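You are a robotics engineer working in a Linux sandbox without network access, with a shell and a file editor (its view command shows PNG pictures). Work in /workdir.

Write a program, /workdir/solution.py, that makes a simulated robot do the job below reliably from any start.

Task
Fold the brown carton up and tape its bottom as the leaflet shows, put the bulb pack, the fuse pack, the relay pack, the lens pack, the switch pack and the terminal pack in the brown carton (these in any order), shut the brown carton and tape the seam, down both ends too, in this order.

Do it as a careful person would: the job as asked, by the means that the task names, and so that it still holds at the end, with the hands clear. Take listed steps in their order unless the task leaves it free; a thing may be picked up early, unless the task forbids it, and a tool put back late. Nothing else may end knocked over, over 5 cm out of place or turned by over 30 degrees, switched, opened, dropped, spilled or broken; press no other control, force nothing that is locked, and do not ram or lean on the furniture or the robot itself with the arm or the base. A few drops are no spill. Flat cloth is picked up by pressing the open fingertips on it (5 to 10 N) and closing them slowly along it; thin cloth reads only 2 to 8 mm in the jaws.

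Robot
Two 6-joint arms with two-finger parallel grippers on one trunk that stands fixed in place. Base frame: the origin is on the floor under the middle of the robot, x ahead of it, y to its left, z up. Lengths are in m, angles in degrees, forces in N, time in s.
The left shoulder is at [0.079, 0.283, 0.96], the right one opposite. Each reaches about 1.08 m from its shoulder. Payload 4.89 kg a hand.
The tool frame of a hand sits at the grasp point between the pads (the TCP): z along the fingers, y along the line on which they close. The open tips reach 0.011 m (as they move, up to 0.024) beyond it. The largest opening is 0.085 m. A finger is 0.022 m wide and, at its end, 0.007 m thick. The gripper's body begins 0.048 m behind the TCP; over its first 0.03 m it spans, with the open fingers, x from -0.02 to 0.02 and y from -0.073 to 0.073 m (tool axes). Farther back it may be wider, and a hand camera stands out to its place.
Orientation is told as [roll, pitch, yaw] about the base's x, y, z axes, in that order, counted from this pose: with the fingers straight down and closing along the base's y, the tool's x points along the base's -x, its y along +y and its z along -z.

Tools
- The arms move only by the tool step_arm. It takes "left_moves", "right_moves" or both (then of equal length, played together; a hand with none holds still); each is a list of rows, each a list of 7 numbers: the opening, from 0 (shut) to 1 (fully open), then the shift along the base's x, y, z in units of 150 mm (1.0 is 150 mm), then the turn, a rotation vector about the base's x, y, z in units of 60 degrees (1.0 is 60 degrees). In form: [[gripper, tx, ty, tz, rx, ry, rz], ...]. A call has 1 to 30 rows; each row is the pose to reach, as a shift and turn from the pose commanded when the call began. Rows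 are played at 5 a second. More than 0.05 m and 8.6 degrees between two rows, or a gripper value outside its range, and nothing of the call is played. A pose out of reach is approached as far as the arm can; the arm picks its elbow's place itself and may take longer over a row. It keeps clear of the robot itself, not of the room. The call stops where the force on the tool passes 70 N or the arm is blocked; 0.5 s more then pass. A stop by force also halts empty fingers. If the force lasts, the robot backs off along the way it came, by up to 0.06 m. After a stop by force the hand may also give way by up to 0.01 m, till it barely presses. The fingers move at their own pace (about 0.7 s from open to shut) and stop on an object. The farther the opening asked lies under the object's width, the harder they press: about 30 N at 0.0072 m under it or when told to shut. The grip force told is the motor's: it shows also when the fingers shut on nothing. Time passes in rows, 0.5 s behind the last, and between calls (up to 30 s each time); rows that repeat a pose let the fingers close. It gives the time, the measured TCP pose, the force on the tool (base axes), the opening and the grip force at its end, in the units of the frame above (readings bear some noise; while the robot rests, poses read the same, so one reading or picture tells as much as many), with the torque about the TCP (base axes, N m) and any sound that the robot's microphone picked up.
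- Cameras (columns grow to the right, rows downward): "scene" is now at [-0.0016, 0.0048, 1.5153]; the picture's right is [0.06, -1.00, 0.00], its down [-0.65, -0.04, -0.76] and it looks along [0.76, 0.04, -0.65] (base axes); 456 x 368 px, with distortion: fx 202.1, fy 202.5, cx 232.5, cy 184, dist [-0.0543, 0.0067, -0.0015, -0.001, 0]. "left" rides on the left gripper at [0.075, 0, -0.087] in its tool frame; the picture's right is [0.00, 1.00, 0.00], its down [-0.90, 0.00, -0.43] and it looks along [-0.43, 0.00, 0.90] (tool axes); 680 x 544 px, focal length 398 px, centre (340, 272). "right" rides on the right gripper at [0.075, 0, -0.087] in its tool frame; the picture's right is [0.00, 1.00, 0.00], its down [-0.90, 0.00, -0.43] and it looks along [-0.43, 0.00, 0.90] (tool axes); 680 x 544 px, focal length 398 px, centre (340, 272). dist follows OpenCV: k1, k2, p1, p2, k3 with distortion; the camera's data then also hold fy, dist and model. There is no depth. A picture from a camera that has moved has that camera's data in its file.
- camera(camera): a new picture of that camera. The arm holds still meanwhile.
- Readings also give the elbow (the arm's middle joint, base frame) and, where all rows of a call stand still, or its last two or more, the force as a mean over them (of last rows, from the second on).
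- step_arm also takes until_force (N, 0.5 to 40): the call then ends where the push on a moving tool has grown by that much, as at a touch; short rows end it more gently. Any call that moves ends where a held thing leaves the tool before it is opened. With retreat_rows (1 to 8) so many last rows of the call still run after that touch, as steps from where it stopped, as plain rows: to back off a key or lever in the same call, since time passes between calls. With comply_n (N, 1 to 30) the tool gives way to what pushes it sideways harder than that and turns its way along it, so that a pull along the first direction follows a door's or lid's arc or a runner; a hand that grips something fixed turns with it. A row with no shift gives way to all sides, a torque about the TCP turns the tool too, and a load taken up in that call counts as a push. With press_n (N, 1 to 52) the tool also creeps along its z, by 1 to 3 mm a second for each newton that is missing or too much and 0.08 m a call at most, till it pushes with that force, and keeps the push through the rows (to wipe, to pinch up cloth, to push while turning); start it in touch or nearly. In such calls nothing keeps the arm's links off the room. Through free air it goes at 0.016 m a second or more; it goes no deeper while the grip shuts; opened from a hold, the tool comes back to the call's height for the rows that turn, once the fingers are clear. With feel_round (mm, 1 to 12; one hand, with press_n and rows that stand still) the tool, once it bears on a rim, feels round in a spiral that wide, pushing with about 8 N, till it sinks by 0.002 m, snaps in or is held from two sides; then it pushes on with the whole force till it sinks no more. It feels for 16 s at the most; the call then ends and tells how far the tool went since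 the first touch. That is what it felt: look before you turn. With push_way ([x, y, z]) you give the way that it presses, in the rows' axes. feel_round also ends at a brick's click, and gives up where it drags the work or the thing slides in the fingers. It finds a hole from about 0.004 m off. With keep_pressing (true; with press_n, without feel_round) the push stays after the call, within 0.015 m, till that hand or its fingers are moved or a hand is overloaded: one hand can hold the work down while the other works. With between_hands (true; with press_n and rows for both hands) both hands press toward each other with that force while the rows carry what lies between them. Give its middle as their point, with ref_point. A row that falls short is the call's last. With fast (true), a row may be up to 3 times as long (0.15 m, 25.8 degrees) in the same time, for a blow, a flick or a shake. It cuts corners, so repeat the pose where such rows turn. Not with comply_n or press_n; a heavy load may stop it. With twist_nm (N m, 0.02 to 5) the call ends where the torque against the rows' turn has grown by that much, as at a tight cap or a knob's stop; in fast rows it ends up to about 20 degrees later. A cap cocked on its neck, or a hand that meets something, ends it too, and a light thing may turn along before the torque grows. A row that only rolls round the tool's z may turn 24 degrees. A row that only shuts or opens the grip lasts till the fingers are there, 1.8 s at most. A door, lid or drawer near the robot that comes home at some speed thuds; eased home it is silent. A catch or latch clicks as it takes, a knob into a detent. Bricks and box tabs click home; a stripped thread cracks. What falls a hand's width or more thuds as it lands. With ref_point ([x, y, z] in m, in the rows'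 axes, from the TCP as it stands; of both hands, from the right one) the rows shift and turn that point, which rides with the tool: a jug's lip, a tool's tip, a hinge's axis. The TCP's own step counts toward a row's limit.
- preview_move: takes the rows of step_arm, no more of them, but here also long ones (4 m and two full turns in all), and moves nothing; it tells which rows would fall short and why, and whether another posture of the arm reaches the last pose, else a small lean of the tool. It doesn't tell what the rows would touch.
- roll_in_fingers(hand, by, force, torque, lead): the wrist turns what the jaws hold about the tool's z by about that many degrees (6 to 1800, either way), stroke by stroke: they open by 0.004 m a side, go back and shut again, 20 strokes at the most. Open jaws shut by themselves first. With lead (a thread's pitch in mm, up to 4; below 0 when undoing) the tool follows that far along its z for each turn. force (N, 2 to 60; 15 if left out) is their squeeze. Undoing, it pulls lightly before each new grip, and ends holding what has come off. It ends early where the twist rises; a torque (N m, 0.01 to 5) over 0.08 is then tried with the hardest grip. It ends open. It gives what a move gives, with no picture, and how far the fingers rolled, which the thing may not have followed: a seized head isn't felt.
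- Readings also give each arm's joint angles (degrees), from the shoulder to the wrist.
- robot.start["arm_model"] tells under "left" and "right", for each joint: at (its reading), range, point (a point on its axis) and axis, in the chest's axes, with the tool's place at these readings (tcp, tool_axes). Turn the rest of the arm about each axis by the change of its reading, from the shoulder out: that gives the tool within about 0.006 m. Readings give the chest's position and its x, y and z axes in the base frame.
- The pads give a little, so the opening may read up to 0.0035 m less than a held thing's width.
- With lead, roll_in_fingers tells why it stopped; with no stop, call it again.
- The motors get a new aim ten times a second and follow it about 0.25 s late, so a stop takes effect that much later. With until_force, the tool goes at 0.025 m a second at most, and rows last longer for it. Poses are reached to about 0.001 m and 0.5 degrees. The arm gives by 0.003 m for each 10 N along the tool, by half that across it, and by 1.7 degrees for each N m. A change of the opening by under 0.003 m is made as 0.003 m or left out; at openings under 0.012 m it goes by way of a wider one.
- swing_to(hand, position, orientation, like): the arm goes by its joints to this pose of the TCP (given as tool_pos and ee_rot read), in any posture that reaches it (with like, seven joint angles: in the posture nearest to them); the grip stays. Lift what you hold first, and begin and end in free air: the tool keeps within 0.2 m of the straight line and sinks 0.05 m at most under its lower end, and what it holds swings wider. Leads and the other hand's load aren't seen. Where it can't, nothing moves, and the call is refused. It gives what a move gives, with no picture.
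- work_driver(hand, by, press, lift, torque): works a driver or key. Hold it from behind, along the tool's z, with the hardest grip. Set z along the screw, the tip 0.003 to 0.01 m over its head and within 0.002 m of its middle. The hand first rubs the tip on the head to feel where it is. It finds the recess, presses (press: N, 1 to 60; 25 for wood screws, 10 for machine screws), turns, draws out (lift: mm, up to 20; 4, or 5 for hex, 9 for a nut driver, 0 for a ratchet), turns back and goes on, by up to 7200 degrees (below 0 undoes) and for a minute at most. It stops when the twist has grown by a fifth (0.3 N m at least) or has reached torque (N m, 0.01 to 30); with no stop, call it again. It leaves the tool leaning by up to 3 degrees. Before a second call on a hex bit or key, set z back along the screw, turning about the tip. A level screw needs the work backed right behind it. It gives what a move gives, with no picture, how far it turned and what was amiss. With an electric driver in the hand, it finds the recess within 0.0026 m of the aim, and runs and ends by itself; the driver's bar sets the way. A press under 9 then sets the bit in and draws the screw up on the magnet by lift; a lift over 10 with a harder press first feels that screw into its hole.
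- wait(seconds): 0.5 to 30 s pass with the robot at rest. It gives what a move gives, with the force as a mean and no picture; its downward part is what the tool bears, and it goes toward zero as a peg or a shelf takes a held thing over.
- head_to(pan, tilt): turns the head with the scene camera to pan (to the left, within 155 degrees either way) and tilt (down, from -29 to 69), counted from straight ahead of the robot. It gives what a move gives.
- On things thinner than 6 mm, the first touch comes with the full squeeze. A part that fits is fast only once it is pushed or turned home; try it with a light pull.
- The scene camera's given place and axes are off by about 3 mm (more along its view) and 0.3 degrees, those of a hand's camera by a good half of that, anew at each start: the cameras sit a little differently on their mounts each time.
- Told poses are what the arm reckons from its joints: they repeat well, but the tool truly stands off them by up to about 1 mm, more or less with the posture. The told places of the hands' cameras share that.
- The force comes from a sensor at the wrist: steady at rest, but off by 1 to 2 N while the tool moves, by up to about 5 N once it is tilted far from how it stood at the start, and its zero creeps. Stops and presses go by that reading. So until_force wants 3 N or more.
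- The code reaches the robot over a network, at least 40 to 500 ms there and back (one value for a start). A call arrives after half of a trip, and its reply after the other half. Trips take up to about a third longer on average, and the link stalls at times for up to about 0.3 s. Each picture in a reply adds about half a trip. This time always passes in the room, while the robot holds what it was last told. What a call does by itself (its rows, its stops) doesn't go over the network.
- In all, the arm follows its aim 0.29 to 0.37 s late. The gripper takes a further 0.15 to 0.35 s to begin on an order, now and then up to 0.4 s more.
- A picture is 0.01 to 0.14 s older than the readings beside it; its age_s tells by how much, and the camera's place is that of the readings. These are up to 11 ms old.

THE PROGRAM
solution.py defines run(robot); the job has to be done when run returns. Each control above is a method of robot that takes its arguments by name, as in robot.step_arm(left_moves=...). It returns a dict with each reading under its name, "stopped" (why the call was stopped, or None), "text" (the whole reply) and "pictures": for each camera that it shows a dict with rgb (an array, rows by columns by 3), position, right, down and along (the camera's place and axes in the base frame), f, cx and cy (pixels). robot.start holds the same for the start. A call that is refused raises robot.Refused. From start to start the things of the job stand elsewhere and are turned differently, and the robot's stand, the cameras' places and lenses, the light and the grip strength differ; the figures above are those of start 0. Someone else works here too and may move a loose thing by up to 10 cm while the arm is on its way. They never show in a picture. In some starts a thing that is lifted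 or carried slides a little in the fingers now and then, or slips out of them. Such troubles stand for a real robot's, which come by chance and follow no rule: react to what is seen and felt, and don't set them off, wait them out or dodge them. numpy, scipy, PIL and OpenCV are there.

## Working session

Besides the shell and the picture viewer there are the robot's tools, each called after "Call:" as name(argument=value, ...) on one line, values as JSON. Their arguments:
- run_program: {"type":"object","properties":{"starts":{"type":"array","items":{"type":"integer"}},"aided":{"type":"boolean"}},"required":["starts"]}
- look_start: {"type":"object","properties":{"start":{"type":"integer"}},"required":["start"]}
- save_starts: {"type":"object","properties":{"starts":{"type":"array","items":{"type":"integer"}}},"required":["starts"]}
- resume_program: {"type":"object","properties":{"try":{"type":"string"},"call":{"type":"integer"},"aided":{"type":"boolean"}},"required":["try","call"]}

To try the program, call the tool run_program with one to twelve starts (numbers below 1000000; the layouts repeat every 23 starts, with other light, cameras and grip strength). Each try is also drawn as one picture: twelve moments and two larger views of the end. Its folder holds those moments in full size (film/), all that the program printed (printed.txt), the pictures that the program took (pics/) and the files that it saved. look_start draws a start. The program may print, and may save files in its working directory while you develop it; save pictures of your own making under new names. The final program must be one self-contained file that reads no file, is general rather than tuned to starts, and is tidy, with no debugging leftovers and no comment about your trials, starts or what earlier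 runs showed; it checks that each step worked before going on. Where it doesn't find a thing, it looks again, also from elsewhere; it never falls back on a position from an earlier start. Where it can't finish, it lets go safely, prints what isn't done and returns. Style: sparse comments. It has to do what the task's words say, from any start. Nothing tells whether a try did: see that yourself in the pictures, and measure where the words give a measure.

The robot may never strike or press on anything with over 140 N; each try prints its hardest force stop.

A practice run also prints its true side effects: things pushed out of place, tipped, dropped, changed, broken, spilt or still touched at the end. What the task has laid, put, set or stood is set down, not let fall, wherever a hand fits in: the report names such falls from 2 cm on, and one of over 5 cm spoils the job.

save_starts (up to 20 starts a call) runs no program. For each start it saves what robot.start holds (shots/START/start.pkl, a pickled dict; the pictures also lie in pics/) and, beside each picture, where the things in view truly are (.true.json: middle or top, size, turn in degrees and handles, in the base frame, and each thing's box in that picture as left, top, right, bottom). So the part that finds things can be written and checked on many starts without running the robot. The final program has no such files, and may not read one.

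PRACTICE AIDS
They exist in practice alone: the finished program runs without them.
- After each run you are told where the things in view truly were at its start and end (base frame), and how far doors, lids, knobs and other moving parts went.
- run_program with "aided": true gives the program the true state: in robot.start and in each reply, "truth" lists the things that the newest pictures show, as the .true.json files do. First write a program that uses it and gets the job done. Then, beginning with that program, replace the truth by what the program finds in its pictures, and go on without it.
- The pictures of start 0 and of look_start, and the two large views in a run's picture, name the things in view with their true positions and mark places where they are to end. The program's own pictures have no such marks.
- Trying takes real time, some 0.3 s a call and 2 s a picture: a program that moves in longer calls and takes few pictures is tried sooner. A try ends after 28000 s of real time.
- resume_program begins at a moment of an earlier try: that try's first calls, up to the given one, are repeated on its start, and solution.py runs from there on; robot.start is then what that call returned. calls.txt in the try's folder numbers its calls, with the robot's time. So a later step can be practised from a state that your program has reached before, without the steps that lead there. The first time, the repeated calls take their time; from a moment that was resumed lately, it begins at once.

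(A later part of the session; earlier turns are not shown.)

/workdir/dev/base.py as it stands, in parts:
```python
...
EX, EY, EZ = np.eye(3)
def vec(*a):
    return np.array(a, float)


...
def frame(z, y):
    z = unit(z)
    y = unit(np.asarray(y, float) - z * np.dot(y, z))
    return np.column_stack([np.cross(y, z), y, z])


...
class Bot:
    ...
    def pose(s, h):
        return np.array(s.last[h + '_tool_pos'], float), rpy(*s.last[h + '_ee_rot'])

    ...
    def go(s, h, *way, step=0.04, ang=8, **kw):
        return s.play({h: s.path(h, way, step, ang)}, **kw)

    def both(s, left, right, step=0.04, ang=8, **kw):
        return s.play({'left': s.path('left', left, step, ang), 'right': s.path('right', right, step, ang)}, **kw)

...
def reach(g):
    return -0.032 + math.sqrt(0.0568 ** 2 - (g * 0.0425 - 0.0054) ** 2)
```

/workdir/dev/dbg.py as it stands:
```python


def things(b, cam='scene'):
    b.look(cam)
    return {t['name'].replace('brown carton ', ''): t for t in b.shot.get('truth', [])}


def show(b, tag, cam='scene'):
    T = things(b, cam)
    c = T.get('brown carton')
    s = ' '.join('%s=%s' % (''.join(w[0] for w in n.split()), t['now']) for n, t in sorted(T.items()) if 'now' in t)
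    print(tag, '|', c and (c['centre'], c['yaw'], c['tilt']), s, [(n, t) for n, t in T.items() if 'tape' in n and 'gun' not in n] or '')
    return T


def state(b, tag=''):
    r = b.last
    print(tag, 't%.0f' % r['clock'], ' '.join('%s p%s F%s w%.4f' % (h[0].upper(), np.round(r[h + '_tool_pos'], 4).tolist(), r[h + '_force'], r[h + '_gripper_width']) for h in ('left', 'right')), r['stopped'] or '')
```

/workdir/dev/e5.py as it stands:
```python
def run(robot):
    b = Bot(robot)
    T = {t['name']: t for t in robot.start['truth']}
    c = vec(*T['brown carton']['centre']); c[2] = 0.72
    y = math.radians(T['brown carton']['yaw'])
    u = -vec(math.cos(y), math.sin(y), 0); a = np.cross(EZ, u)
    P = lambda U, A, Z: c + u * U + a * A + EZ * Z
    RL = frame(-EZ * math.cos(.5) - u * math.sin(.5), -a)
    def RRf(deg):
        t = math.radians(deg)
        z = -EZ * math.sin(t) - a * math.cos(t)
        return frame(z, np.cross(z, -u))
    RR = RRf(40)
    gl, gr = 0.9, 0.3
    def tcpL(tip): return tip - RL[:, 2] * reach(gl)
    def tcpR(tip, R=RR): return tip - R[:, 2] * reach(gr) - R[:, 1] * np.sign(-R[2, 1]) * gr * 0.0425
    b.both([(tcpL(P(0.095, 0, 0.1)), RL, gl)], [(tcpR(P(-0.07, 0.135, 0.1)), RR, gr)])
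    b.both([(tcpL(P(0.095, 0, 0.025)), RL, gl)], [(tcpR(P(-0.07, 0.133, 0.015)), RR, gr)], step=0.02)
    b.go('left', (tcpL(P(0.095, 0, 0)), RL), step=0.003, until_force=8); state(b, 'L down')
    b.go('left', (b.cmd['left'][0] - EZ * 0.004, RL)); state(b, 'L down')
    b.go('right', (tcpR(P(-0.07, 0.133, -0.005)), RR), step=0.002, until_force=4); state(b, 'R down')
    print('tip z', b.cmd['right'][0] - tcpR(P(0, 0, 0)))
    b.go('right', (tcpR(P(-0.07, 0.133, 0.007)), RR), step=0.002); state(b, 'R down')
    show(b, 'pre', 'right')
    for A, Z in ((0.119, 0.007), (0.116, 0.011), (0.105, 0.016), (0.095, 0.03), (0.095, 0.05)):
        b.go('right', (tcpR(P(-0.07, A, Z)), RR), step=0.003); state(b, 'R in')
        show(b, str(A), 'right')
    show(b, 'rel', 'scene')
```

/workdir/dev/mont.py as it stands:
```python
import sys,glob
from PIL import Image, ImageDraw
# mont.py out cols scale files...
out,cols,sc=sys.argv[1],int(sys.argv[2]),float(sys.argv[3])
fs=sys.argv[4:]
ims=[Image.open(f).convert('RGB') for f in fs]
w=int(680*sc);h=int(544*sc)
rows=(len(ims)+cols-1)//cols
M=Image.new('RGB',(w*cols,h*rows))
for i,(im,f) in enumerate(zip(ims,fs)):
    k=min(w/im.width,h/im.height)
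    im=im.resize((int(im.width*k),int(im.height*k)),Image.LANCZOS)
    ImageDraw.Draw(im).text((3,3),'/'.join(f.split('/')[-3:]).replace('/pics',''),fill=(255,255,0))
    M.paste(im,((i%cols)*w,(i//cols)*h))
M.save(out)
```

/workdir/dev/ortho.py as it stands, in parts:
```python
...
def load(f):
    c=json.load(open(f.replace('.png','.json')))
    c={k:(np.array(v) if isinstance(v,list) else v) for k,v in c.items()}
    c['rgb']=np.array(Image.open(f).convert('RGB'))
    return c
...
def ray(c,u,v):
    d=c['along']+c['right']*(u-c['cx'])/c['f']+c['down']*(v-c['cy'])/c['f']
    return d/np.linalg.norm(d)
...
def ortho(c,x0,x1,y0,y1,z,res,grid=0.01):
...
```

Call:
run_program(starts=[0], aided=true)

```text
start 0: the program ran to its end; ended at 24 s after 18 calls; force stops 0; side effects: none; picture: runs/007_start0/film.png
truly, at the start (base frame, m): brown carton middle [0.843, -0.094, 0.722], turned -97.0 degrees; bulb pack middle [0.807, 0.234, 0.742], turned -99.0 degrees; brown carton inside top [0.802, -0.089, 0.798], turned -97.0 degrees; fuse pack middle [0.79, 0.15, 0.742], turned -104.0 degrees; relay pack middle [0.885, 0.219, 0.742], turned -100.0 degrees; lens pack middle [0.869, 0.135, 0.742], turned -97.0 degrees; switch pack middle [0.964, 0.204, 0.742], turned -103.0 degrees; terminal pack middle [0.947, 0.12, 0.742], turned -101.0 degrees; brown carton back bottom flap middle [0.74, -0.232, 0.731], turned to 0.0 degrees (shut 90.0, open 0.0); brown carton right bottom flap middle [0.74, -0.263, 0.724], turned to -0.0 degrees (shut 90.0, open 0.0); brown carton front bottom flap middle [0.758, -0.083, 0.722], turned to 0.0 degrees (shut 90.0, open 0.0); brown carton left bottom flap middle [0.765, -0.054, 0.728], turned to 0.0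 degrees (shut 90.0, open 0.0); brown carton back wall middle [0.826, -0.242, 0.731], turned to 178.0 degrees (shut 90.0, open 0.0); green packing tray middle [0.877, 0.177, 0.726], turned -101.0 degrees; brown carton left wall middle [0.847, -0.064, 0.728], turned to 2.0 degrees (shut 90.0, open 0.0); brown carton back top flap middle [0.911, -0.253, 0.731], turned to 0.0 degrees (shut 90.0, open 0.0)
truly, at the end (base frame, m): brown carton middle [0.862, -0.104, 0.722], turned -89.0 degrees; bulb pack middle [0.807, 0.234, 0.742], turned -99.0 degrees; brown carton inside top [0.82, -0.105, 0.798], turned -89.0 degrees; fuse pack middle [0.79, 0.15, 0.742], turned -104.0 degrees; relay pack middle [0.885, 0.219, 0.742], turned -100.0 degrees; lens pack middle [0.869, 0.135, 0.742], turned -97.0 degrees; switch pack middle [0.964, 0.204, 0.742], turned -103.0 degrees; terminal pack middle [0.947, 0.12, 0.742], turned -101.0 degrees; brown carton left wall middle [0.861, -0.074, 0.728], turned to 2.0 degrees (shut 90.0, open 0.0); brown carton front bottom flap middle [0.775, -0.106, 0.722], turned to 0.6 degrees (shut 90.0, open 0.0); brown carton left bottom flap middle [0.779, -0.076, 0.728], turned to -0.2 degrees (shut 90.0, open 0.0); brown carton left top flap middle [0.944, -0.072, 0.729], turned to -0.9 degrees (shut 90.0, open 0.0); brown carton back bottom flap middle [0.778, -0.256, 0.731], turned to -0.9 degrees (shut 90.0, open 0.0); brown carton front top flap middle [0.948, -0.102, 0.722], turned to 1.0 degrees (shut 90.0, open 0.0); brown carton right bottom flap middle [0.783, -0.286, 0.725], turned to 0.6 degrees (shut 90.0, open 0.0); green packing tray middle [0.877, 0.177, 0.726], turned -101.0 degrees
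truly, parts that move: brown carton back bottom flap turns from 90 (shut) to 0 (open) degrees: 0 at the start, -1.8 to 0 on the way, -0.9 at the end; brown carton right bottom flap turns from 90 (shut) to 0 (open) degrees: -0 at the start, -0 to 0.6 on the way, 0.6 at the end; brown carton front bottom flap turns from 90 (shut) to 0 (open) degrees: 0 at the start, 0 to 0.6 on the way, 0.6 at the end; brown carton left bottom flap turns from 90 (shut) to 0 (open) degrees: 0 at the start, -0.2 to 0 on the way, -0.2 at the end; brown carton back wall turns from 90 (shut) to 0 (open) degrees: 178 at the start, 173.4 to 178 on the way, 173.4 at the end; brown carton left wall turns from 90 (shut) to 0 (open) degrees: 2 at the start, 2 to 6.6 on the way, 2 at the end; brown carton back top flap turns from 90 (shut) to 0 (open) degrees: 0 at the start, 0 to 0 on the way, 0 at the end; brown carton left top flap turns from 90 (shut) to 0 (open) degrees: 0 at the start, -1.3 to 0 on the way, -0.9 at the end
L down t9 L p[0.8563, 0.0069, 0.7447] F[0.8, 0.5, 1.7] w0.0765 R p[0.6918, -0.1458, 0.7601] F[-1.7, -0.9, -3.5] w0.0259 stopped in row 8 (left hand): the force on the tool changed by as much as was asked; the commanded pose now lies on the row's line, as far along as the tool got
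L down t10 L p[0.856, 0.0068, 0.7443] F[0.1, 0.1, 7.3] w0.0771 R p[0.6916, -0.1458, 0.7602] F[-1.5, -0.8, -3.3] w0.0259 
R down t13 L p[0.8559, 0.0069, 0.7446] F[0.7, 0.6, 1.6] w0.0765 R p[0.6914, -0.1459, 0.7503] F[-1.3, -0.4, -2.9] w0.0256 stopped in row 8 (right hand): the force on the tool changed by as much as was asked; the commanded pose now lies on the row's line, as far along as the tool got
tip z [-0.14124126 -0.05317189  0.00489877]
R down t14 L p[0.856, 0.0069, 0.7447] F[0.8, 0.4, 1.2] w0.0765 R p[0.6927, -0.1458, 0.7523] F[-1.4, -0.5, -3.5] w0.0259 
pre | ([0.843, -0.094, 0.722], -97.0, 0) bbf=0.0 bw=178.0 fbf=0.0 ftf=0.0 lbf=0.0 ltf=0.0 lw=2.0 rbf=-0.0 
R in t16 L p[0.8561, 0.0069, 0.7447] F[1.2, 0.4, 0.9] w0.0765 R p[0.706, -0.1476, 0.7523] F[-2.7, -0.8, -3.7] w0.0259 
0.119 | ([0.844, -0.094, 0.722], -97.0, 0) bbf=-0.1 bw=178.0 fbf=-0.0 ftf=0.0 lbf=0.0 ltf=0.0 lw=2.0 rbf=-0.0 
R in t17 L p[0.8561, 0.0069, 0.7447] F[1.2, 0.5, 0.9] w0.0765 R p[0.7096, -0.1483, 0.7558] F[-2.6, -0.9, -4.1] w0.0259 
0.116 | ([0.846, -0.095, 0.722], -96.0, 0) bbf=-0.6 bw=177.4 fbf=-0.0 ftf=0.4 lbf=0.0 ltf=0.0 lw=2.6 rbf=-0.0 
R in t19 L p[0.8561, 0.0068, 0.7446] F[0.9, 0.4, 1.1] w0.0765 R p[0.7206, -0.1491, 0.7607] F[-2.6, -0.8, -4.2] w0.0259 
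0.105 | ([0.853, -0.098, 0.723], -93.0, 1) bbf=-1.2 bw=175.8 fbf=-0.0 ftf=0.8 lbf=0.0 ltf=-0.2 lw=4.2 rbf=-0.0 
R in t21 L p[0.8562, 0.007, 0.7449] F[1.6, 0.4, 1.5] w0.0768 R p[0.7299, -0.1505, 0.775] F[-2.7, -1.4, -4.5] w0.0262 
0.095 | ([0.859, -0.101, 0.726], -90.0, 3) bbf=-1.8 bw=173.4 fbf=-0.0 ftf=2.0 lbf=-0.0 ltf=-1.3 lw=6.6 rbf=-0.0 
R in t24 L p[0.8557, 0.0068, 0.7439] F[0.8, 0.0, 0.2] w0.0765 R p[0.7305, -0.1506, 0.7953] F[-1.3, 0.0, -3.7] w0.0259 
0.095 | ([0.862, -0.104, 0.722], -89.0, 0) bbf=-0.9 fbf=0.6 ftf=1.0 lbf=-0.2 ltf=-0.9 lw=2.0 rbf=0.6 
rel | ([0.862, -0.104, 0.722], -89.0, 0) bbf=-0.9 fbf=0.6 ftf=1.0 lbf=-0.2 ltf=-0.9 lw=2.0 rbf=0.6
```

```bash
cd /workdir/dev && python3 - <<'E'
s=open('e5.py').read()
i=s.index("    b.go('left', (b.cmd['left'][0] - EZ * 0.004")
s=s[:i]+'''    b.go('right', (tcpR(P(-0.07, 0.133, 0.007)), RR), step=0.002); state(b, 'R down')
    b.go('left', (None,), (None,), (None,), press_n=20, keep_pressing=True, push_way=[0, 0, -1]); state(b, 'L press')
    print(b.last['text'])
    for A, Z in ((0.120, 0.007), (0.116, 0.011), (0.105, 0.012), (0.09, 0.012), (0.09, 0.03), (0.09, 0.05)):
        b.go('right', (tcpR(P(-0.07, A, Z)), RR), step=0.003); state(b, 'R in')
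        show(b, str(A), 'right')
    for ang in (30, 45, 60):
        t = math.radians(ang)
        b.go('right', (tcpR(P(-0.07 + 0.15 * (1 - math.cos(t)), 0.09, 0.15 * math.sin(t))), RR), step=0.005); state(b, str(ang))
        show(b, str(ang), 'right')
    show(b, 'rel', 'scene')
'''
open('e6.py','w').write(s.replace('RRf(40)','RRf(35)'))
E
cat base.py dbg.py e6.py > ../solution.py
```

```text
(no output)
```

Call:
run_program(starts=[0], aided=true)

```text
start 0: the program ran to its end; ended at 32 s after 24 calls; force stops 0; side effects: post carton left bottom is still touched; post carton back bottom is still touched; picture: runs/008_start0/film.png
truly, at the start (base frame, m): brown carton middle [0.843, -0.094, 0.722], turned -97.0 degrees; bulb pack middle [0.807, 0.234, 0.742], turned -99.0 degrees; brown carton inside top [0.802, -0.089, 0.798], turned -97.0 degrees; fuse pack middle [0.79, 0.15, 0.742], turned -104.0 degrees; relay pack middle [0.885, 0.219, 0.742], turned -100.0 degrees; lens pack middle [0.869, 0.135, 0.742], turned -97.0 degrees; switch pack middle [0.964, 0.204, 0.742], turned -103.0 degrees; terminal pack middle [0.947, 0.12, 0.742], turned -101.0 degrees; brown carton back bottom flap middle [0.74, -0.232, 0.731], turned to 0.0 degrees (shut 90.0, open 0.0); brown carton right bottom flap middle [0.74, -0.263, 0.724], turned to -0.0 degrees (shut 90.0, open 0.0); brown carton front bottom flap middle [0.758, -0.083, 0.722], turned to 0.0 degrees (shut 90.0, open 0.0); brown carton left bottom flap middle [0.765, -0.054, 0.728], turned to 0.0 degrees (shut 90.0, open 0.0); brown carton back wall middle [0.826, -0.242, 0.731], turned to 178.0 degrees (shut 90.0, open 0.0); green packing tray middle [0.877, 0.177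, 0.726], turned -101.0 degrees; brown carton left wall middle [0.847, -0.064, 0.728], turned to 2.0 degrees (shut 90.0, open 0.0); brown carton back top flap middle [0.911, -0.253, 0.731], turned to 0.0 degrees (shut 90.0, open 0.0)
truly, at the end (base frame, m): brown carton middle [0.85, -0.086, 0.795], turned -103.0 degrees; bulb pack middle [0.807, 0.234, 0.742], turned -99.0 degrees; brown carton inside top [0.822, -0.024, 0.85], turned -103.0 degrees; fuse pack middle [0.79, 0.15, 0.742], turned -104.0 degrees; relay pack middle [0.885, 0.219, 0.742], turned -100.0 degrees; lens pack middle [0.869, 0.135, 0.742], turned -97.0 degrees; switch pack middle [0.964, 0.204, 0.742], turned -103.0 degrees; terminal pack middle [0.947, 0.12, 0.742], turned -101.0 degrees; brown carton left wall middle [0.858, -0.055, 0.783], turned to 7.4 degrees (shut 90.0, open 0.0); brown carton front bottom flap middle [0.766, -0.066, 0.795], turned to 0.0 degrees (shut 90.0, open 0.0); brown carton back bottom flap middle [0.749, -0.147, 0.923], turned to -15.5 degrees (shut 90.0, open 0.0); brown carton left bottom flap middle [0.777, -0.036, 0.783], turned to 0.4 degrees (shut 90.0, open 0.0); brown carton right bottom flap middle [0.743, -0.186, 0.927], turned to -0.0 degrees (shut 90.0, open 0.0); brown carton left top flap middle [0.938, -0.074, 0.782], turned to 0.0 degrees (shut 90.0, open 0.0); brown carton back wall middle [0.83, -0.174, 0.915], turned to 172.6 degrees (shut 90.0, open 0.0); brown carton front top flap middle [0.935, -0.105, 0.794], turned to 0.0 degrees (shut 90.0, open 0.0)
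truly, parts that move: brown carton back bottom flap turns from 90 (shut) to 0 (open) degrees: 0 at the start, -17.3 to 0 on the way, -15.5 at the end; brown carton right bottom flap turns from 90 (shut) to 0 (open) degrees: -0 at the start, -0 to -0 on the way, -0 at the end; brown carton front bottom flap turns from 90 (shut) to 0 (open) degrees: 0 at the start, 0 to 0 on the way, 0 at the end; brown carton left bottom flap turns from 90 (shut) to 0 (open) degrees: 0 at the start, 0 to 0.4 on the way, 0.4 at the end; brown carton back wall turns from 90 (shut) to 0 (open) degrees: 178 at the start, 171.8 to 178 on the way, 172.6 at the end; brown carton left wall turns from 90 (shut) to 0 (open) degrees: 2 at the start, 2 to 8.3 on the way, 7.4 at the end; brown carton back top flap turns from 90 (shut) to 0 (open) degrees: 0 at the start, 0 to 0 on the way, 0 at the end; brown carton left top flap turns from 90 (shut) to 0 (open) degrees: 0 at the start, 0 to 0 on the way, 0 at the end
1, -0.293, 1.1932]
left joints allow a turn about the tool's z of: [90.0, -260.0]
chest position: [-0.0004, -0.0, 0.9602]
chest axes: [[1.0, 0.0, 0.0005], [0.0, 1.0, 0.0], [-0.0005, 0.0, 1.0]]
head pan, tilt: [3.3, 40.7]
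R in t14 L p[0.8568, 0.0066, 0.743] F[-2.2, -0.6, 18.7] w0.0787 R p[0.7019, -0.1469, 0.7512] F[-1.8, -0.5, -4.0] w0.0259 
0.12 | ([0.843, -0.094, 0.722], -97.0, 0) bbf=0.0 bw=178.0 fbf=0.0 ftf=0.0 lbf=0.0 ltf=0.0 lw=2.1 rbf=-0.0 
R in t15 L p[0.8569, 0.0069, 0.7429] F[-1.9, -0.2, 18.2] w0.0787 R p[0.7056, -0.1478, 0.7557] F[-2.6, -0.3, -4.9] w0.0259 
0.116 | ([0.844, -0.094, 0.722], -97.0, 0) bbf=-1.3 bw=176.6 fbf=0.0 ftf=0.0 lbf=0.0 ltf=0.0 lw=3.4 rbf=-0.0 
R in t17 L p[0.8572, 0.0071, 0.7428] F[-1.3, 1.7, 19.0] w0.0794 R p[0.7166, -0.1485, 0.7565] F[-3.2, -0.6, -4.5] w0.0262 
0.105 | ([0.845, -0.094, 0.722], -96.0, 0) bbf=-2.4 bw=174.4 fbf=0.0 ftf=0.0 lbf=0.0 ltf=0.0 lw=5.6 rbf=-0.0 
R in t19 L p[0.8579, 0.0076, 0.7419] F[0.3, 2.4, 18.2] w0.0797 R p[0.7315, -0.1509, 0.7564] F[-3.7, -0.8, -4.7] w0.0262 
0.09 | ([0.848, -0.095, 0.723], -95.0, 1) bbf=-2.9 bw=172.6 fbf=0.0 ftf=0.0 lbf=0.0 ltf=0.0 lw=7.4 rbf=-0.0 
R in t21 L p[0.8579, 0.0081, 0.7415] F[1.7, 2.9, 18.9] w0.0797 R p[0.7321, -0.1509, 0.7741] F[-2.2, -0.2, -5.2] w0.0262 
0.09 | ([0.848, -0.094, 0.733], -94.0, 6) bbf=-3.4 bw=172.4 fbf=0.0 ftf=0.0 lbf=0.0 ltf=0.0 lw=7.6 rbf=-0.0 
R in t24 L p[0.8582, 0.0084, 0.7415] F[2.0, 3.0, 18.3] w0.0797 R p[0.7318, -0.1506, 0.7941] F[-1.9, -0.2, -5.3] w0.0262 
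0.09 | ([0.849, -0.093, 0.745], -94.0, 13) bbf=-3.4 bw=172.2 fbf=0.0 ftf=0.0 lbf=0.0 ltf=0.0 lw=7.8 rbf=-0.0 
30 t26 L p[0.8587, 0.0097, 0.7418] F[2.4, 5.8, 19.8] w0.0787 R p[0.734, -0.1316, 0.8201] F[-5.0, -4.4, -4.6] w0.0259 
30 | ([0.85, -0.089, 0.758], -94.0, 21) bbf=-8.8 bw=171.8 fbf=0.0 ftf=0.0 lbf=0.0 ltf=0.0 lw=8.3 rbf=-0.0 
45 t28 L p[0.8598, 0.0118, 0.7433] F[3.1, 10.1, 20.3] w0.0797 R p[0.7371, -0.1076, 0.8501] F[-2.6, -3.5, -7.3] w0.0262 
45 | ([0.85, -0.079, 0.778], -94.0, 33) bbf=-16.0 bw=173.8 fbf=0.0 ftf=0.0 lbf=0.0 ltf=0.0 lw=6.3 rbf=-0.0 
60 t31 L p[0.8569, 0.0091, 0.7371] F[1.7, 3.4, 9.2] w0.0784 R p[0.7397, -0.0798, 0.8725] F[-2.0, -1.3, -4.5] w0.0259 stopped in row 8 (right hand): the held thing left the tool; the commanded pose is now the measured one
60 | ([0.85, -0.086, 0.795], -103.0, 44) bbf=-15.6 bw=172.6 fbf=0.0 ftf=0.0 lbf=0.4 ltf=0.0 lw=7.4 rbf=-0.0 
rel | ([0.85, -0.086, 0.795], -103.0, 44) bbf=-15.5 bw=172.6 fbf=0.0 ftf=0.0 lbf=0.4 ltf=0.0 lw=7.4 rbf=-0.0
```

```bash
cd /workdir/dev && python3 -c "
from ortho import *
c=load('../runs/003_start0/pics/008_right.png')
for u,v in ((20,137),(450,137.5)):
    d=ray(c,u,v); print(c['position']+d*(0.72-c['position'][2])/d[2])
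"
cat > e7.py <<'E'

def run(robot):
    b = Bot(robot)
    T = {t['name']: t for t in robot.start['truth']}
    c = vec(*T['brown carton']['centre']); c[2] = 0.72
    y = math.radians(T['brown carton']['yaw'])
    u = -vec(math.cos(y), math.sin(y), 0); a = np.cross(EZ, u)
    P = lambda U, A, Z: c + u * U + a * A + EZ * Z
    R = frame(-EZ, u)
    b.go('right', (P(-0.075, 0, 0.1), R, 1), (P(-0.075, 0, 0.03), R, 1))
    b.go('right', (P(-0.075, 0, 0.0), R, 1), step=0.003, until_force=5); state(b, 'touch')
    z = b.cmd['right'][0][2] - 0.72 - 0.004
    b.go('right', (P(-0.075, 0, z), R, 1)); state(b, 'press')
    c = vec(0.696 + 0.07, -0.07, 0.72); u = EY.copy(); a = -EX
    R = frame(-EZ, u)
    b.go('right', (P(-0.075, 0, z), R, 1), step=0.01, ang=2); state(b, 'drag')
    RR = frame(-EZ * math.cos(.5) + u * math.sin(.5), a)
    def RLf(deg):
        t = math.radians(deg)
        z = -EZ * math.sin(t) - a * math.cos(t)
        return frame(z, np.cross(z, u))
    gl, gr = 0.25, 0.9
    def tcpR(tip): return tip - RR[:, 2] * reach(gr)
    def tcpL(tip, R): return tip - R[:, 2] * reach(gl) - R[:, 1] * np.sign(-R[2, 1]) * gl * 0.0425
    RL = RLf(40)
    b.go('right', (P(-0.075, 0, 0.06), R, 1))
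    b.both([(tcpL(P(-0.02, 0.16, 0.1), RL), RL, gl), (tcpL(P(-0.02, 0.133, 0.006), RL), RL, gl)], [(tcpR(P(-0.241, 0, 0.06)), RR, gr), (tcpR(P(-0.241, 0, 0.022)), RR, gr)])
    state(b, 'pre')
    T = show(b, 'pre', 'left')
    b.go('right', (None,), (None,), (None,), (None,), (None,), press_n=20, keep_pressing=True, push_way=[0, 0, -1]); state(b, 'R press')
    for A, Z, pi in ((0.120, 0.006, 40), (0.116, 0.011, 40), (0.110, 0.0125, 25), (0.093, 0.0125, 0)):
        RL = RLf(pi)
        b.go('left', (tcpL(P(-0.02, A, Z), RL), RL), step=0.003, ang=4); state(b, 'L in')
        show(b, str(A), 'left')
    p0 = P(-0.02, 0.093 + reach(0), 0.014)
    b.go('left', (p0, RL, 0), (None,), (None,), (None,), (None,), step=0.003); state(b, 'shut')
    show(b, 'shut', 'left')
    for ang in (8, 12, 16, 20, 30, 40):
        t = math.radians(ang)
        b.go('left', (p0 - u * 0.21 * (1 - math.cos(t)) + EZ * (0.21 * math.sin(t) - 0.01),), step=0.005); state(b, str(ang)); print(b.last['left_moment'])
        show(b, str(ang), 'left')
    b.go('right', (b.pose('right')[0] - u * 0.03 + EZ * 0.02,), step=0.005); state(b, 'rel')
    show(b, 'rel', 'left')
    show(b, 'rel', 'scene')
E
cat base.py dbg.py e7.py > ../solution.py
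```

```text
[ 0.68016454 -0.71184503  0.72      ]
[ 0.6796171  -0.35819434  0.72      ]
```

```bash
cd /workdir/dev && sed -i 's/0.696 + 0.07/0.68 + 0.07/' e7.py && cat base.py dbg.py e7.py > ../solution.py
```

```text
(no output)
```

Call:
run_program(starts=[0], aided=true)

```text
start 0: the program ran to its end; ended at 41 s after 33 calls; force stops 0; side effects: post carton back is still touched; post carton left bottom is still touched; picture: runs/009_start0/film.png
truly, at the start (base frame, m): brown carton middle [0.843, -0.094, 0.722], turned -97.0 degrees; bulb pack middle [0.807, 0.234, 0.742], turned -99.0 degrees; brown carton inside top [0.802, -0.089, 0.798], turned -97.0 degrees; fuse pack middle [0.79, 0.15, 0.742], turned -104.0 degrees; relay pack middle [0.885, 0.219, 0.742], turned -100.0 degrees; lens pack middle [0.869, 0.135, 0.742], turned -97.0 degrees; switch pack middle [0.964, 0.204, 0.742], turned -103.0 degrees; terminal pack middle [0.947, 0.12, 0.742], turned -101.0 degrees; brown carton back bottom flap middle [0.74, -0.232, 0.731], turned to 0.0 degrees (shut 90.0, open 0.0); brown carton right bottom flap middle [0.74, -0.263, 0.724], turned to -0.0 degrees (shut 90.0, open 0.0); brown carton front bottom flap middle [0.758, -0.083, 0.722], turned to 0.0 degrees (shut 90.0, open 0.0); brown carton left bottom flap middle [0.765, -0.054, 0.728], turned to 0.0 degrees (shut 90.0, open 0.0); brown carton back wall middle [0.826, -0.242, 0.731], turned to 178.0 degrees (shut 90.0, open 0.0); green packing tray middle [0.877, 0.177, 0.726], turned -101.0 degrees; brown carton left wall middle [0.847, -0.064, 0.728], turned to 2.0 degrees (shut 90.0, open 0.0); brown carton back top flap middle [0.911, -0.253, 0.731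], turned to 0.0 degrees (shut 90.0, open 0.0)
truly, at the end (base frame, m): brown carton middle [0.772, -0.103, 0.789], turned -97.0 degrees; bulb pack middle [0.807, 0.234, 0.742], turned -99.0 degrees; brown carton inside top [0.733, -0.142, 0.857], turned -97.0 degrees; fuse pack middle [0.79, 0.15, 0.742], turned -104.0 degrees; relay pack middle [0.885, 0.219, 0.742], turned -100.0 degrees; lens pack middle [0.869, 0.135, 0.742], turned -97.0 degrees; switch pack middle [0.964, 0.204, 0.742], turned -103.0 degrees; terminal pack middle [0.947, 0.12, 0.742], turned -101.0 degrees; brown carton right wall middle [0.757, -0.268, 0.731], turned to 30.8 degrees (shut 90.0, open 0.0); brown carton left bottom flap middle [0.696, -0.086, 0.855], turned to -3.2 degrees (shut 90.0, open 0.0); brown carton front bottom flap middle [0.686, -0.098, 0.796], turned to -0.2 degrees (shut 90.0, open 0.0); brown carton back wall middle [0.762, -0.255, 0.788], turned to 149.2 degrees (shut 90.0, open 0.0); brown carton right bottom flap middle [0.675, -0.262, 0.737], turned to 0.1 degrees (shut 90.0, open 0.0); brown carton right top flap middle [0.839, -0.273, 0.725], turned to 1.8 degrees (shut 90.0, open 0.0); brown carton back bottom flap middle [0.676, -0.249, 0.795], turned to 0.0 degrees (shut 90.0, open 0.0); brown carton back top flap middle [0.848, -0.261, 0.781], turned to -0.1 degrees (shut 90.0, open 0.0)
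truly, parts that move: brown carton back bottom flap turns from 90 (shut) to 0 (open) degrees: 0 at the start, 0 to 0 on the way, 0 at the end; brown carton right bottom flap turns from 90 (shut) to 0 (open) degrees: -0 at the start, -0 to 0.1 on the way, 0.1 at the end; brown carton front bottom flap turns from 90 (shut) to 0 (open) degrees: 0 at the start, -0.2 to 0 on the way, -0.2 at the end; brown carton left bottom flap turns from 90 (shut) to 0 (open) degrees: 0 at the start, -4.4 to 0 on the way, -3.2 at the end; brown carton back wall turns from 90 (shut) to 0 (open) degrees: 178 at the start, 144.6 to 178 on the way, 149.2 at the end; brown carton left wall turns from 90 (shut) to 0 (open) degrees: 2 at the start, 2 to 7.7 on the way, 7.7 at the end; brown carton back top flap turns from 90 (shut) to 0 (open) degrees: 0 at the start, -0.1 to 0 on the way, -0.1 at the end; brown carton front top flap turns from 90 (shut) to 0 (open) degrees: 0 at the start, 0 to 0 on the way, 0 at the end
0.7442] F[-2.1, 2.6, 20.3] w0.0794 
0.11 | None bbf=0.0 btf=0.0 bw=178.0 fbf=0.0 ftf=0.0 lbf=-0.4 lw=2.0 rbf=0.1 
L in t23 L p[0.6308, -0.0895, 0.7431] F[-2.9, 2.5, 2.7] w0.0208 R p[0.7512, -0.3189, 0.7438] F[-0.7, 0.8, 19.7] w0.0794 
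0.093 | ([0.775, -0.076, 0.725], -96.0, 2) bbf=0.0 btf=0.0 bw=178.0 fbf=-0.2 lbf=-1.7 lw=2.0 rbf=0.1 
shut t26 L p[0.631, -0.0898, 0.7342] F[-0.1, -0.6, 1.9] w0.0035 R p[0.7512, -0.3189, 0.7438] F[-0.7, 0.5, 19.7] w0.0794 
shut | ([0.776, -0.076, 0.725], -96.0, 2) bbf=0.0 btf=0.0 bw=178.0 fbf=-0.2 lbf=-1.0 rbf=0.1 rtf=0.0 rw=2.0 
8 t28 L p[0.6309, -0.0911, 0.7528] F[-1.0, 3.6, -0.9] w0.0035 R p[0.7514, -0.3191, 0.7442] F[-0.9, 0.3, 20.3] w0.0797 
[-0.03, 0.13, -0.09]
8 | ([0.776, -0.077, 0.735], -96.0, 6) bbf=0.0 btf=0.0 bw=174.7 fbf=-0.2 lbf=-3.5 lw=5.3 rbf=0.1 rtf=0.0 
12 t29 L p[0.631, -0.0931, 0.7673] F[-1.4, 5.9, -1.6] w0.0035 R p[0.7516, -0.3194, 0.7445] F[-0.3, -0.2, 20.5] w0.0797 
[0.04, -0.05, -0.17]
12 | ([0.776, -0.078, 0.745], -96.0, 10) bbf=0.0 btf=0.0 bw=172.3 fbf=-0.2 lbf=-4.2 rbf=0.1 rtf=0.0 rw=7.7 
16 t31 L p[0.631, -0.0964, 0.7817] F[-2.9, 6.8, -0.6] w0.0035 R p[0.7519, -0.3198, 0.7448] F[0.3, -1.5, 21.3] w0.0800 
[0.07, 0.05, -0.1]
16 | ([0.776, -0.079, 0.754], -96.0, 14) bbf=0.0 btf=0.0 bw=169.1 fbf=-0.2 lbf=-4.4 rbf=0.1 rtf=0.0 rw=10.9 
20 t32 L p[0.6306, -0.1002, 0.7949] F[-3.5, 8.1, -0.5] w0.0035 R p[0.752, -0.3202, 0.7453] F[-0.2, -2.6, 19.8] w0.0800 
[0.13, -0.03, -0.08]
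20 | ([0.776, -0.081, 0.763], -96.0, 18) bbf=0.0 btf=0.0 bw=166.1 fbf=-0.2 lbf=-4.3 rbf=0.1 rtf=0.0 rw=13.9 
30 t36 L p[0.6307, -0.1151, 0.8293] F[-3.6, 9.3, 0.8] w0.0035 R p[0.7534, -0.3218, 0.7461] F[2.0, -6.9, 19.6] w0.0803 
[0.13, 0.05, -0.05]
30 | ([0.778, -0.089, 0.783], -96.0, 29) bbf=0.0 btf=0.0 bw=155.5 fbf=-0.2 lbf=-1.9 rbf=0.1 rtf=0.0 rw=24.5 
40 t38 L p[0.6299, -0.1356, 0.859] F[-4.4, 10.4, 0.9] w0.0035 R p[0.7521, -0.3243, 0.7482] F[1.2, -13.4, 21.0] w0.0819 
[0.09, -0.05, 0.02]
40 | ([0.778, -0.1, 0.799], -97.0, 39) bbf=0.0 btf=0.0 bw=144.6 fbf=-0.2 lbf=-0.0 rbf=0.1 rtf=0.0 rw=35.3 
rel t40 L p[0.6325, -0.1388, 0.8587] F[2.3, 1.1, -1.0] w0.0035 R p[0.7506, -0.3422, 0.7542] F[-0.6, -0.5, -0.2] w0.0672 stopped in row 7 (right hand): the held thing left the tool; the commanded pose is now the measured one
rel | ([0.773, -0.102, 0.789], -96.0, 34) bbf=0.0 btf=-0.0 bw=148.3 fbf=-0.2 lbf=-3.4 rbf=0.1 rtf=1.8 rw=31.7 
rel | ([0.772, -0.103, 0.789], -97.0, 32) bbf=0.0 btf=-0.1 bw=149.2 fbf=-0.2 lbf=-3.2 rbf=0.1 rtf=1.8 rw=30.8
```

```bash
cd /workdir && head -11 runs/009_start0/printed.txt; python3 dev/mont.py pics/m.png 3 0.7 $(ls runs/009_start0/pics/*.png | tail -n +4 | sed -n '1p;2p;4p;6p;13p;14p')
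```

```text
touch t4 L p[0.7064, 0.3743, 1.0026] F[-0.3, -0.1, -0.1] w0.0851 R p[0.8339, -0.1683, 0.7437] F[0.5, 0.2, 1.2] w0.0851 stopped in row 5 (right hand): the force on the tool changed by as much as was asked; the commanded pose now lies on the row's line, as far along as the tool got
press t5 L p[0.7062, 0.3744, 1.0027] F[0.0, 0.0, 0.0] w0.0851 R p[0.834, -0.1685, 0.7432] F[-2.0, -0.6, 7.9] w0.0858 
drag t8 L p[0.7064, 0.3743, 1.0026] F[-0.3, -0.3, 0.1] w0.0851 R p[0.7512, -0.1455, 0.7429] F[3.9, -0.5, 7.7] w0.0858 
pre t13 L p[0.6052, -0.0903, 0.7498] F[1.2, 0.6, 0.4] w0.0211 R p[0.7504, -0.3182, 0.754] F[-0.2, 0.3, -0.7] w0.0771 
pre | ([0.759, -0.072, 0.722], -92.0, 0) bbf=0.0 btf=0.0 bw=178.0 fbf=0.0 lbf=0.0 lw=2.0 rbf=-0.0 
R press t16 L p[0.6048, -0.09, 0.7501] F[1.2, 0.5, 0.3] w0.0211 R p[0.7507, -0.318, 0.7442] F[-2.2, 2.9, 20.2] w0.0787 
L in t18 L p[0.6178, -0.0902, 0.7503] F[1.5, 0.6, 0.3] w0.0211 R p[0.7507, -0.318, 0.7442] F[-2.6, 2.2, 20.8] w0.0794 
0.12 | ([0.759, -0.072, 0.725], -92.0, 2) bbf=0.0 btf=0.0 bw=178.0 fbf=0.0 lbf=0.0 lw=2.0 rbf=0.1 
L in t19 L p[0.6215, -0.09, 0.7551] F[1.6, 0.4, 0.2] w0.0211 R p[0.7507, -0.318, 0.7442] F[-2.3, 2.6, 20.3] w0.0794 
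0.116 | ([0.759, -0.072, 0.725], -92.0, 2) bbf=0.0 btf=0.0 bw=178.0 fbf=0.0 lbf=0.0 lw=2.0 rbf=0.1 
L in t21 L p[0.6216, -0.0899, 0.753] F[-0.1, 1.0, 0.4] w0.0211 R p[0.7507, -0.318, 0.7442] F[-2.1, 2.6, 20.3] w0.0794 
```

View /workdir/pics/m.png

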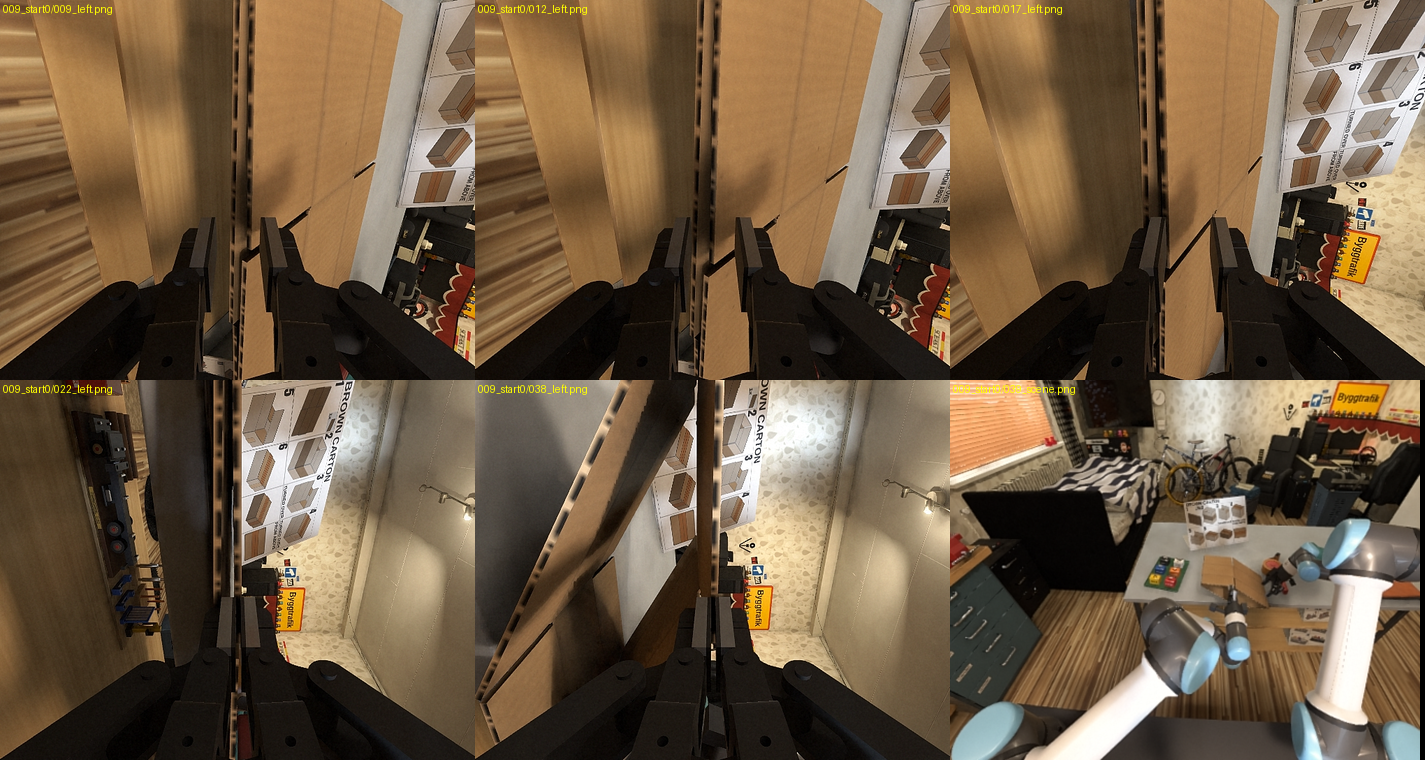

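```bash
cd /workdir && sed -n 3,30p runs/008_start0/printed.txt | cut -c1-400 | grep -v -E "^right_|chest|head"; grep -h "stopped" runs/*/printed.txt | sed 's/.*stopped/stopped/' | sed 's/row [0-9]*//' | sort | uniq -c
```

```text
L press t12 L p[0.8561, 0.0063, 0.7435] F[-1.3, -0.7, 17.0] w0.0787 R p[0.6893, -0.1456, 0.7514] F[-1.7, -0.7, -3.5] w0.0259 
clock: 12.2
left_tool_pos: [0.8561, 0.0063, 0.7435]
left_ee_rot: [0.1, -28.8, -97.0]
left_force: [-1.3, -0.7, 17.0]
left_mean force: [-1.13, -0.12, 12.54]
left_still pressing with: 20
left_moment: [0.05, 0.19, 0.01]
left_gripper_width: 0.0787
left_gripper_force: 6.3
left_joint angles: [11.3, 68.8, 0.0, 45.8, 117.0, 61.3, -85.1]
left_elbow: [0.447, 0.3359, 1.1138]
left joints allow a turn about the tool's z of: [90.0, -260.0]
R in t14 L p[0.8568, 0.0066, 0.743] F[-2.2, -0.6, 18.7] w0.0787 R p[0.7019, -0.1469, 0.7512] F[-1.8, -0.5, -4.0] w0.0259 
0.12 | ([0.843, -0.094, 0.722], -97.0, 0) bbf=0.0 bw=178.0 fbf=0.0 ftf=0.0 lbf=0.0 ltf=0.0 lw=2.1 rbf=-0.0 
R in t15 L p[0.8569, 0.0069, 0.7429] F[-1.9, -0.2, 18.2] w0.0787 R p[0.7056, -0.1478, 0.7557] F[-2.6, -0.3, -4.9] w0.0259 
      4 stopped in  (left hand): the force on the tool changed by as much as was asked; the commanded pose now lies on the row's line, as far along as the tool got
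      1 stopped in  (left hand): the held thing left the tool; the commanded pose is now the measured one
      4 stopped in  (right hand): the force on the tool changed by as much as was asked; the commanded pose now lies on the row's line, as far along as the tool got
      2 stopped in  (right hand): the held thing left the tool; the commanded pose is now the measured one
      1 stopped', 'text', 'clock', 'left_tool_pos', 'left_ee_rot', 'left_force', 'left_moment', 'left_gripper_width', 'left_gripper_force', 'left_joint angles', 'left_elbow', 'right_tool_pos', 'right_ee_rot', 'right_force', 'right_moment', 'right_gripper_width', 'right_gripper_force', 'right_joint angles', 'right_elbow', "right joints allow a turn about the tool's z of", 'chest position', 'chest axes', 'head pan, tilt', 'truth', 'pictures']) dict_keys([])
```

```bash
cd /workdir/dev && python3 -c "
from ortho import *
import pickle
ims=[]
for s in range(20):
    c=pickle.load(open(f'../shots/{s}/start.pkl','rb'))['pictures']['scene']
    im=ortho(c,0.5,1.2,-0.85,0.45,0.72,0.003,grid=0)[::-1,::-1].copy()
    for x in (0.6,0.7,0.8,0.9,1.0):
        i=int((1.2-x)/0.003); im[i,::4]=(0,255,255)
    for y in (-0.6,-0.4,-0.2,0,0.2):
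        i=int((0.45-y)/0.003); im[::4,i]=(0,255,255) if y else (255,255,0)
    cv2.putText(im,str(s),(3,20),0,0.7,(255,255,0),2)
    ims.append(im)
Image.fromarray(np.vstack([np.hstack(ims[r*4:r*4+4]) for r in range(5)])).save('../pics/m.png')
"
```

```text
(no output)
```

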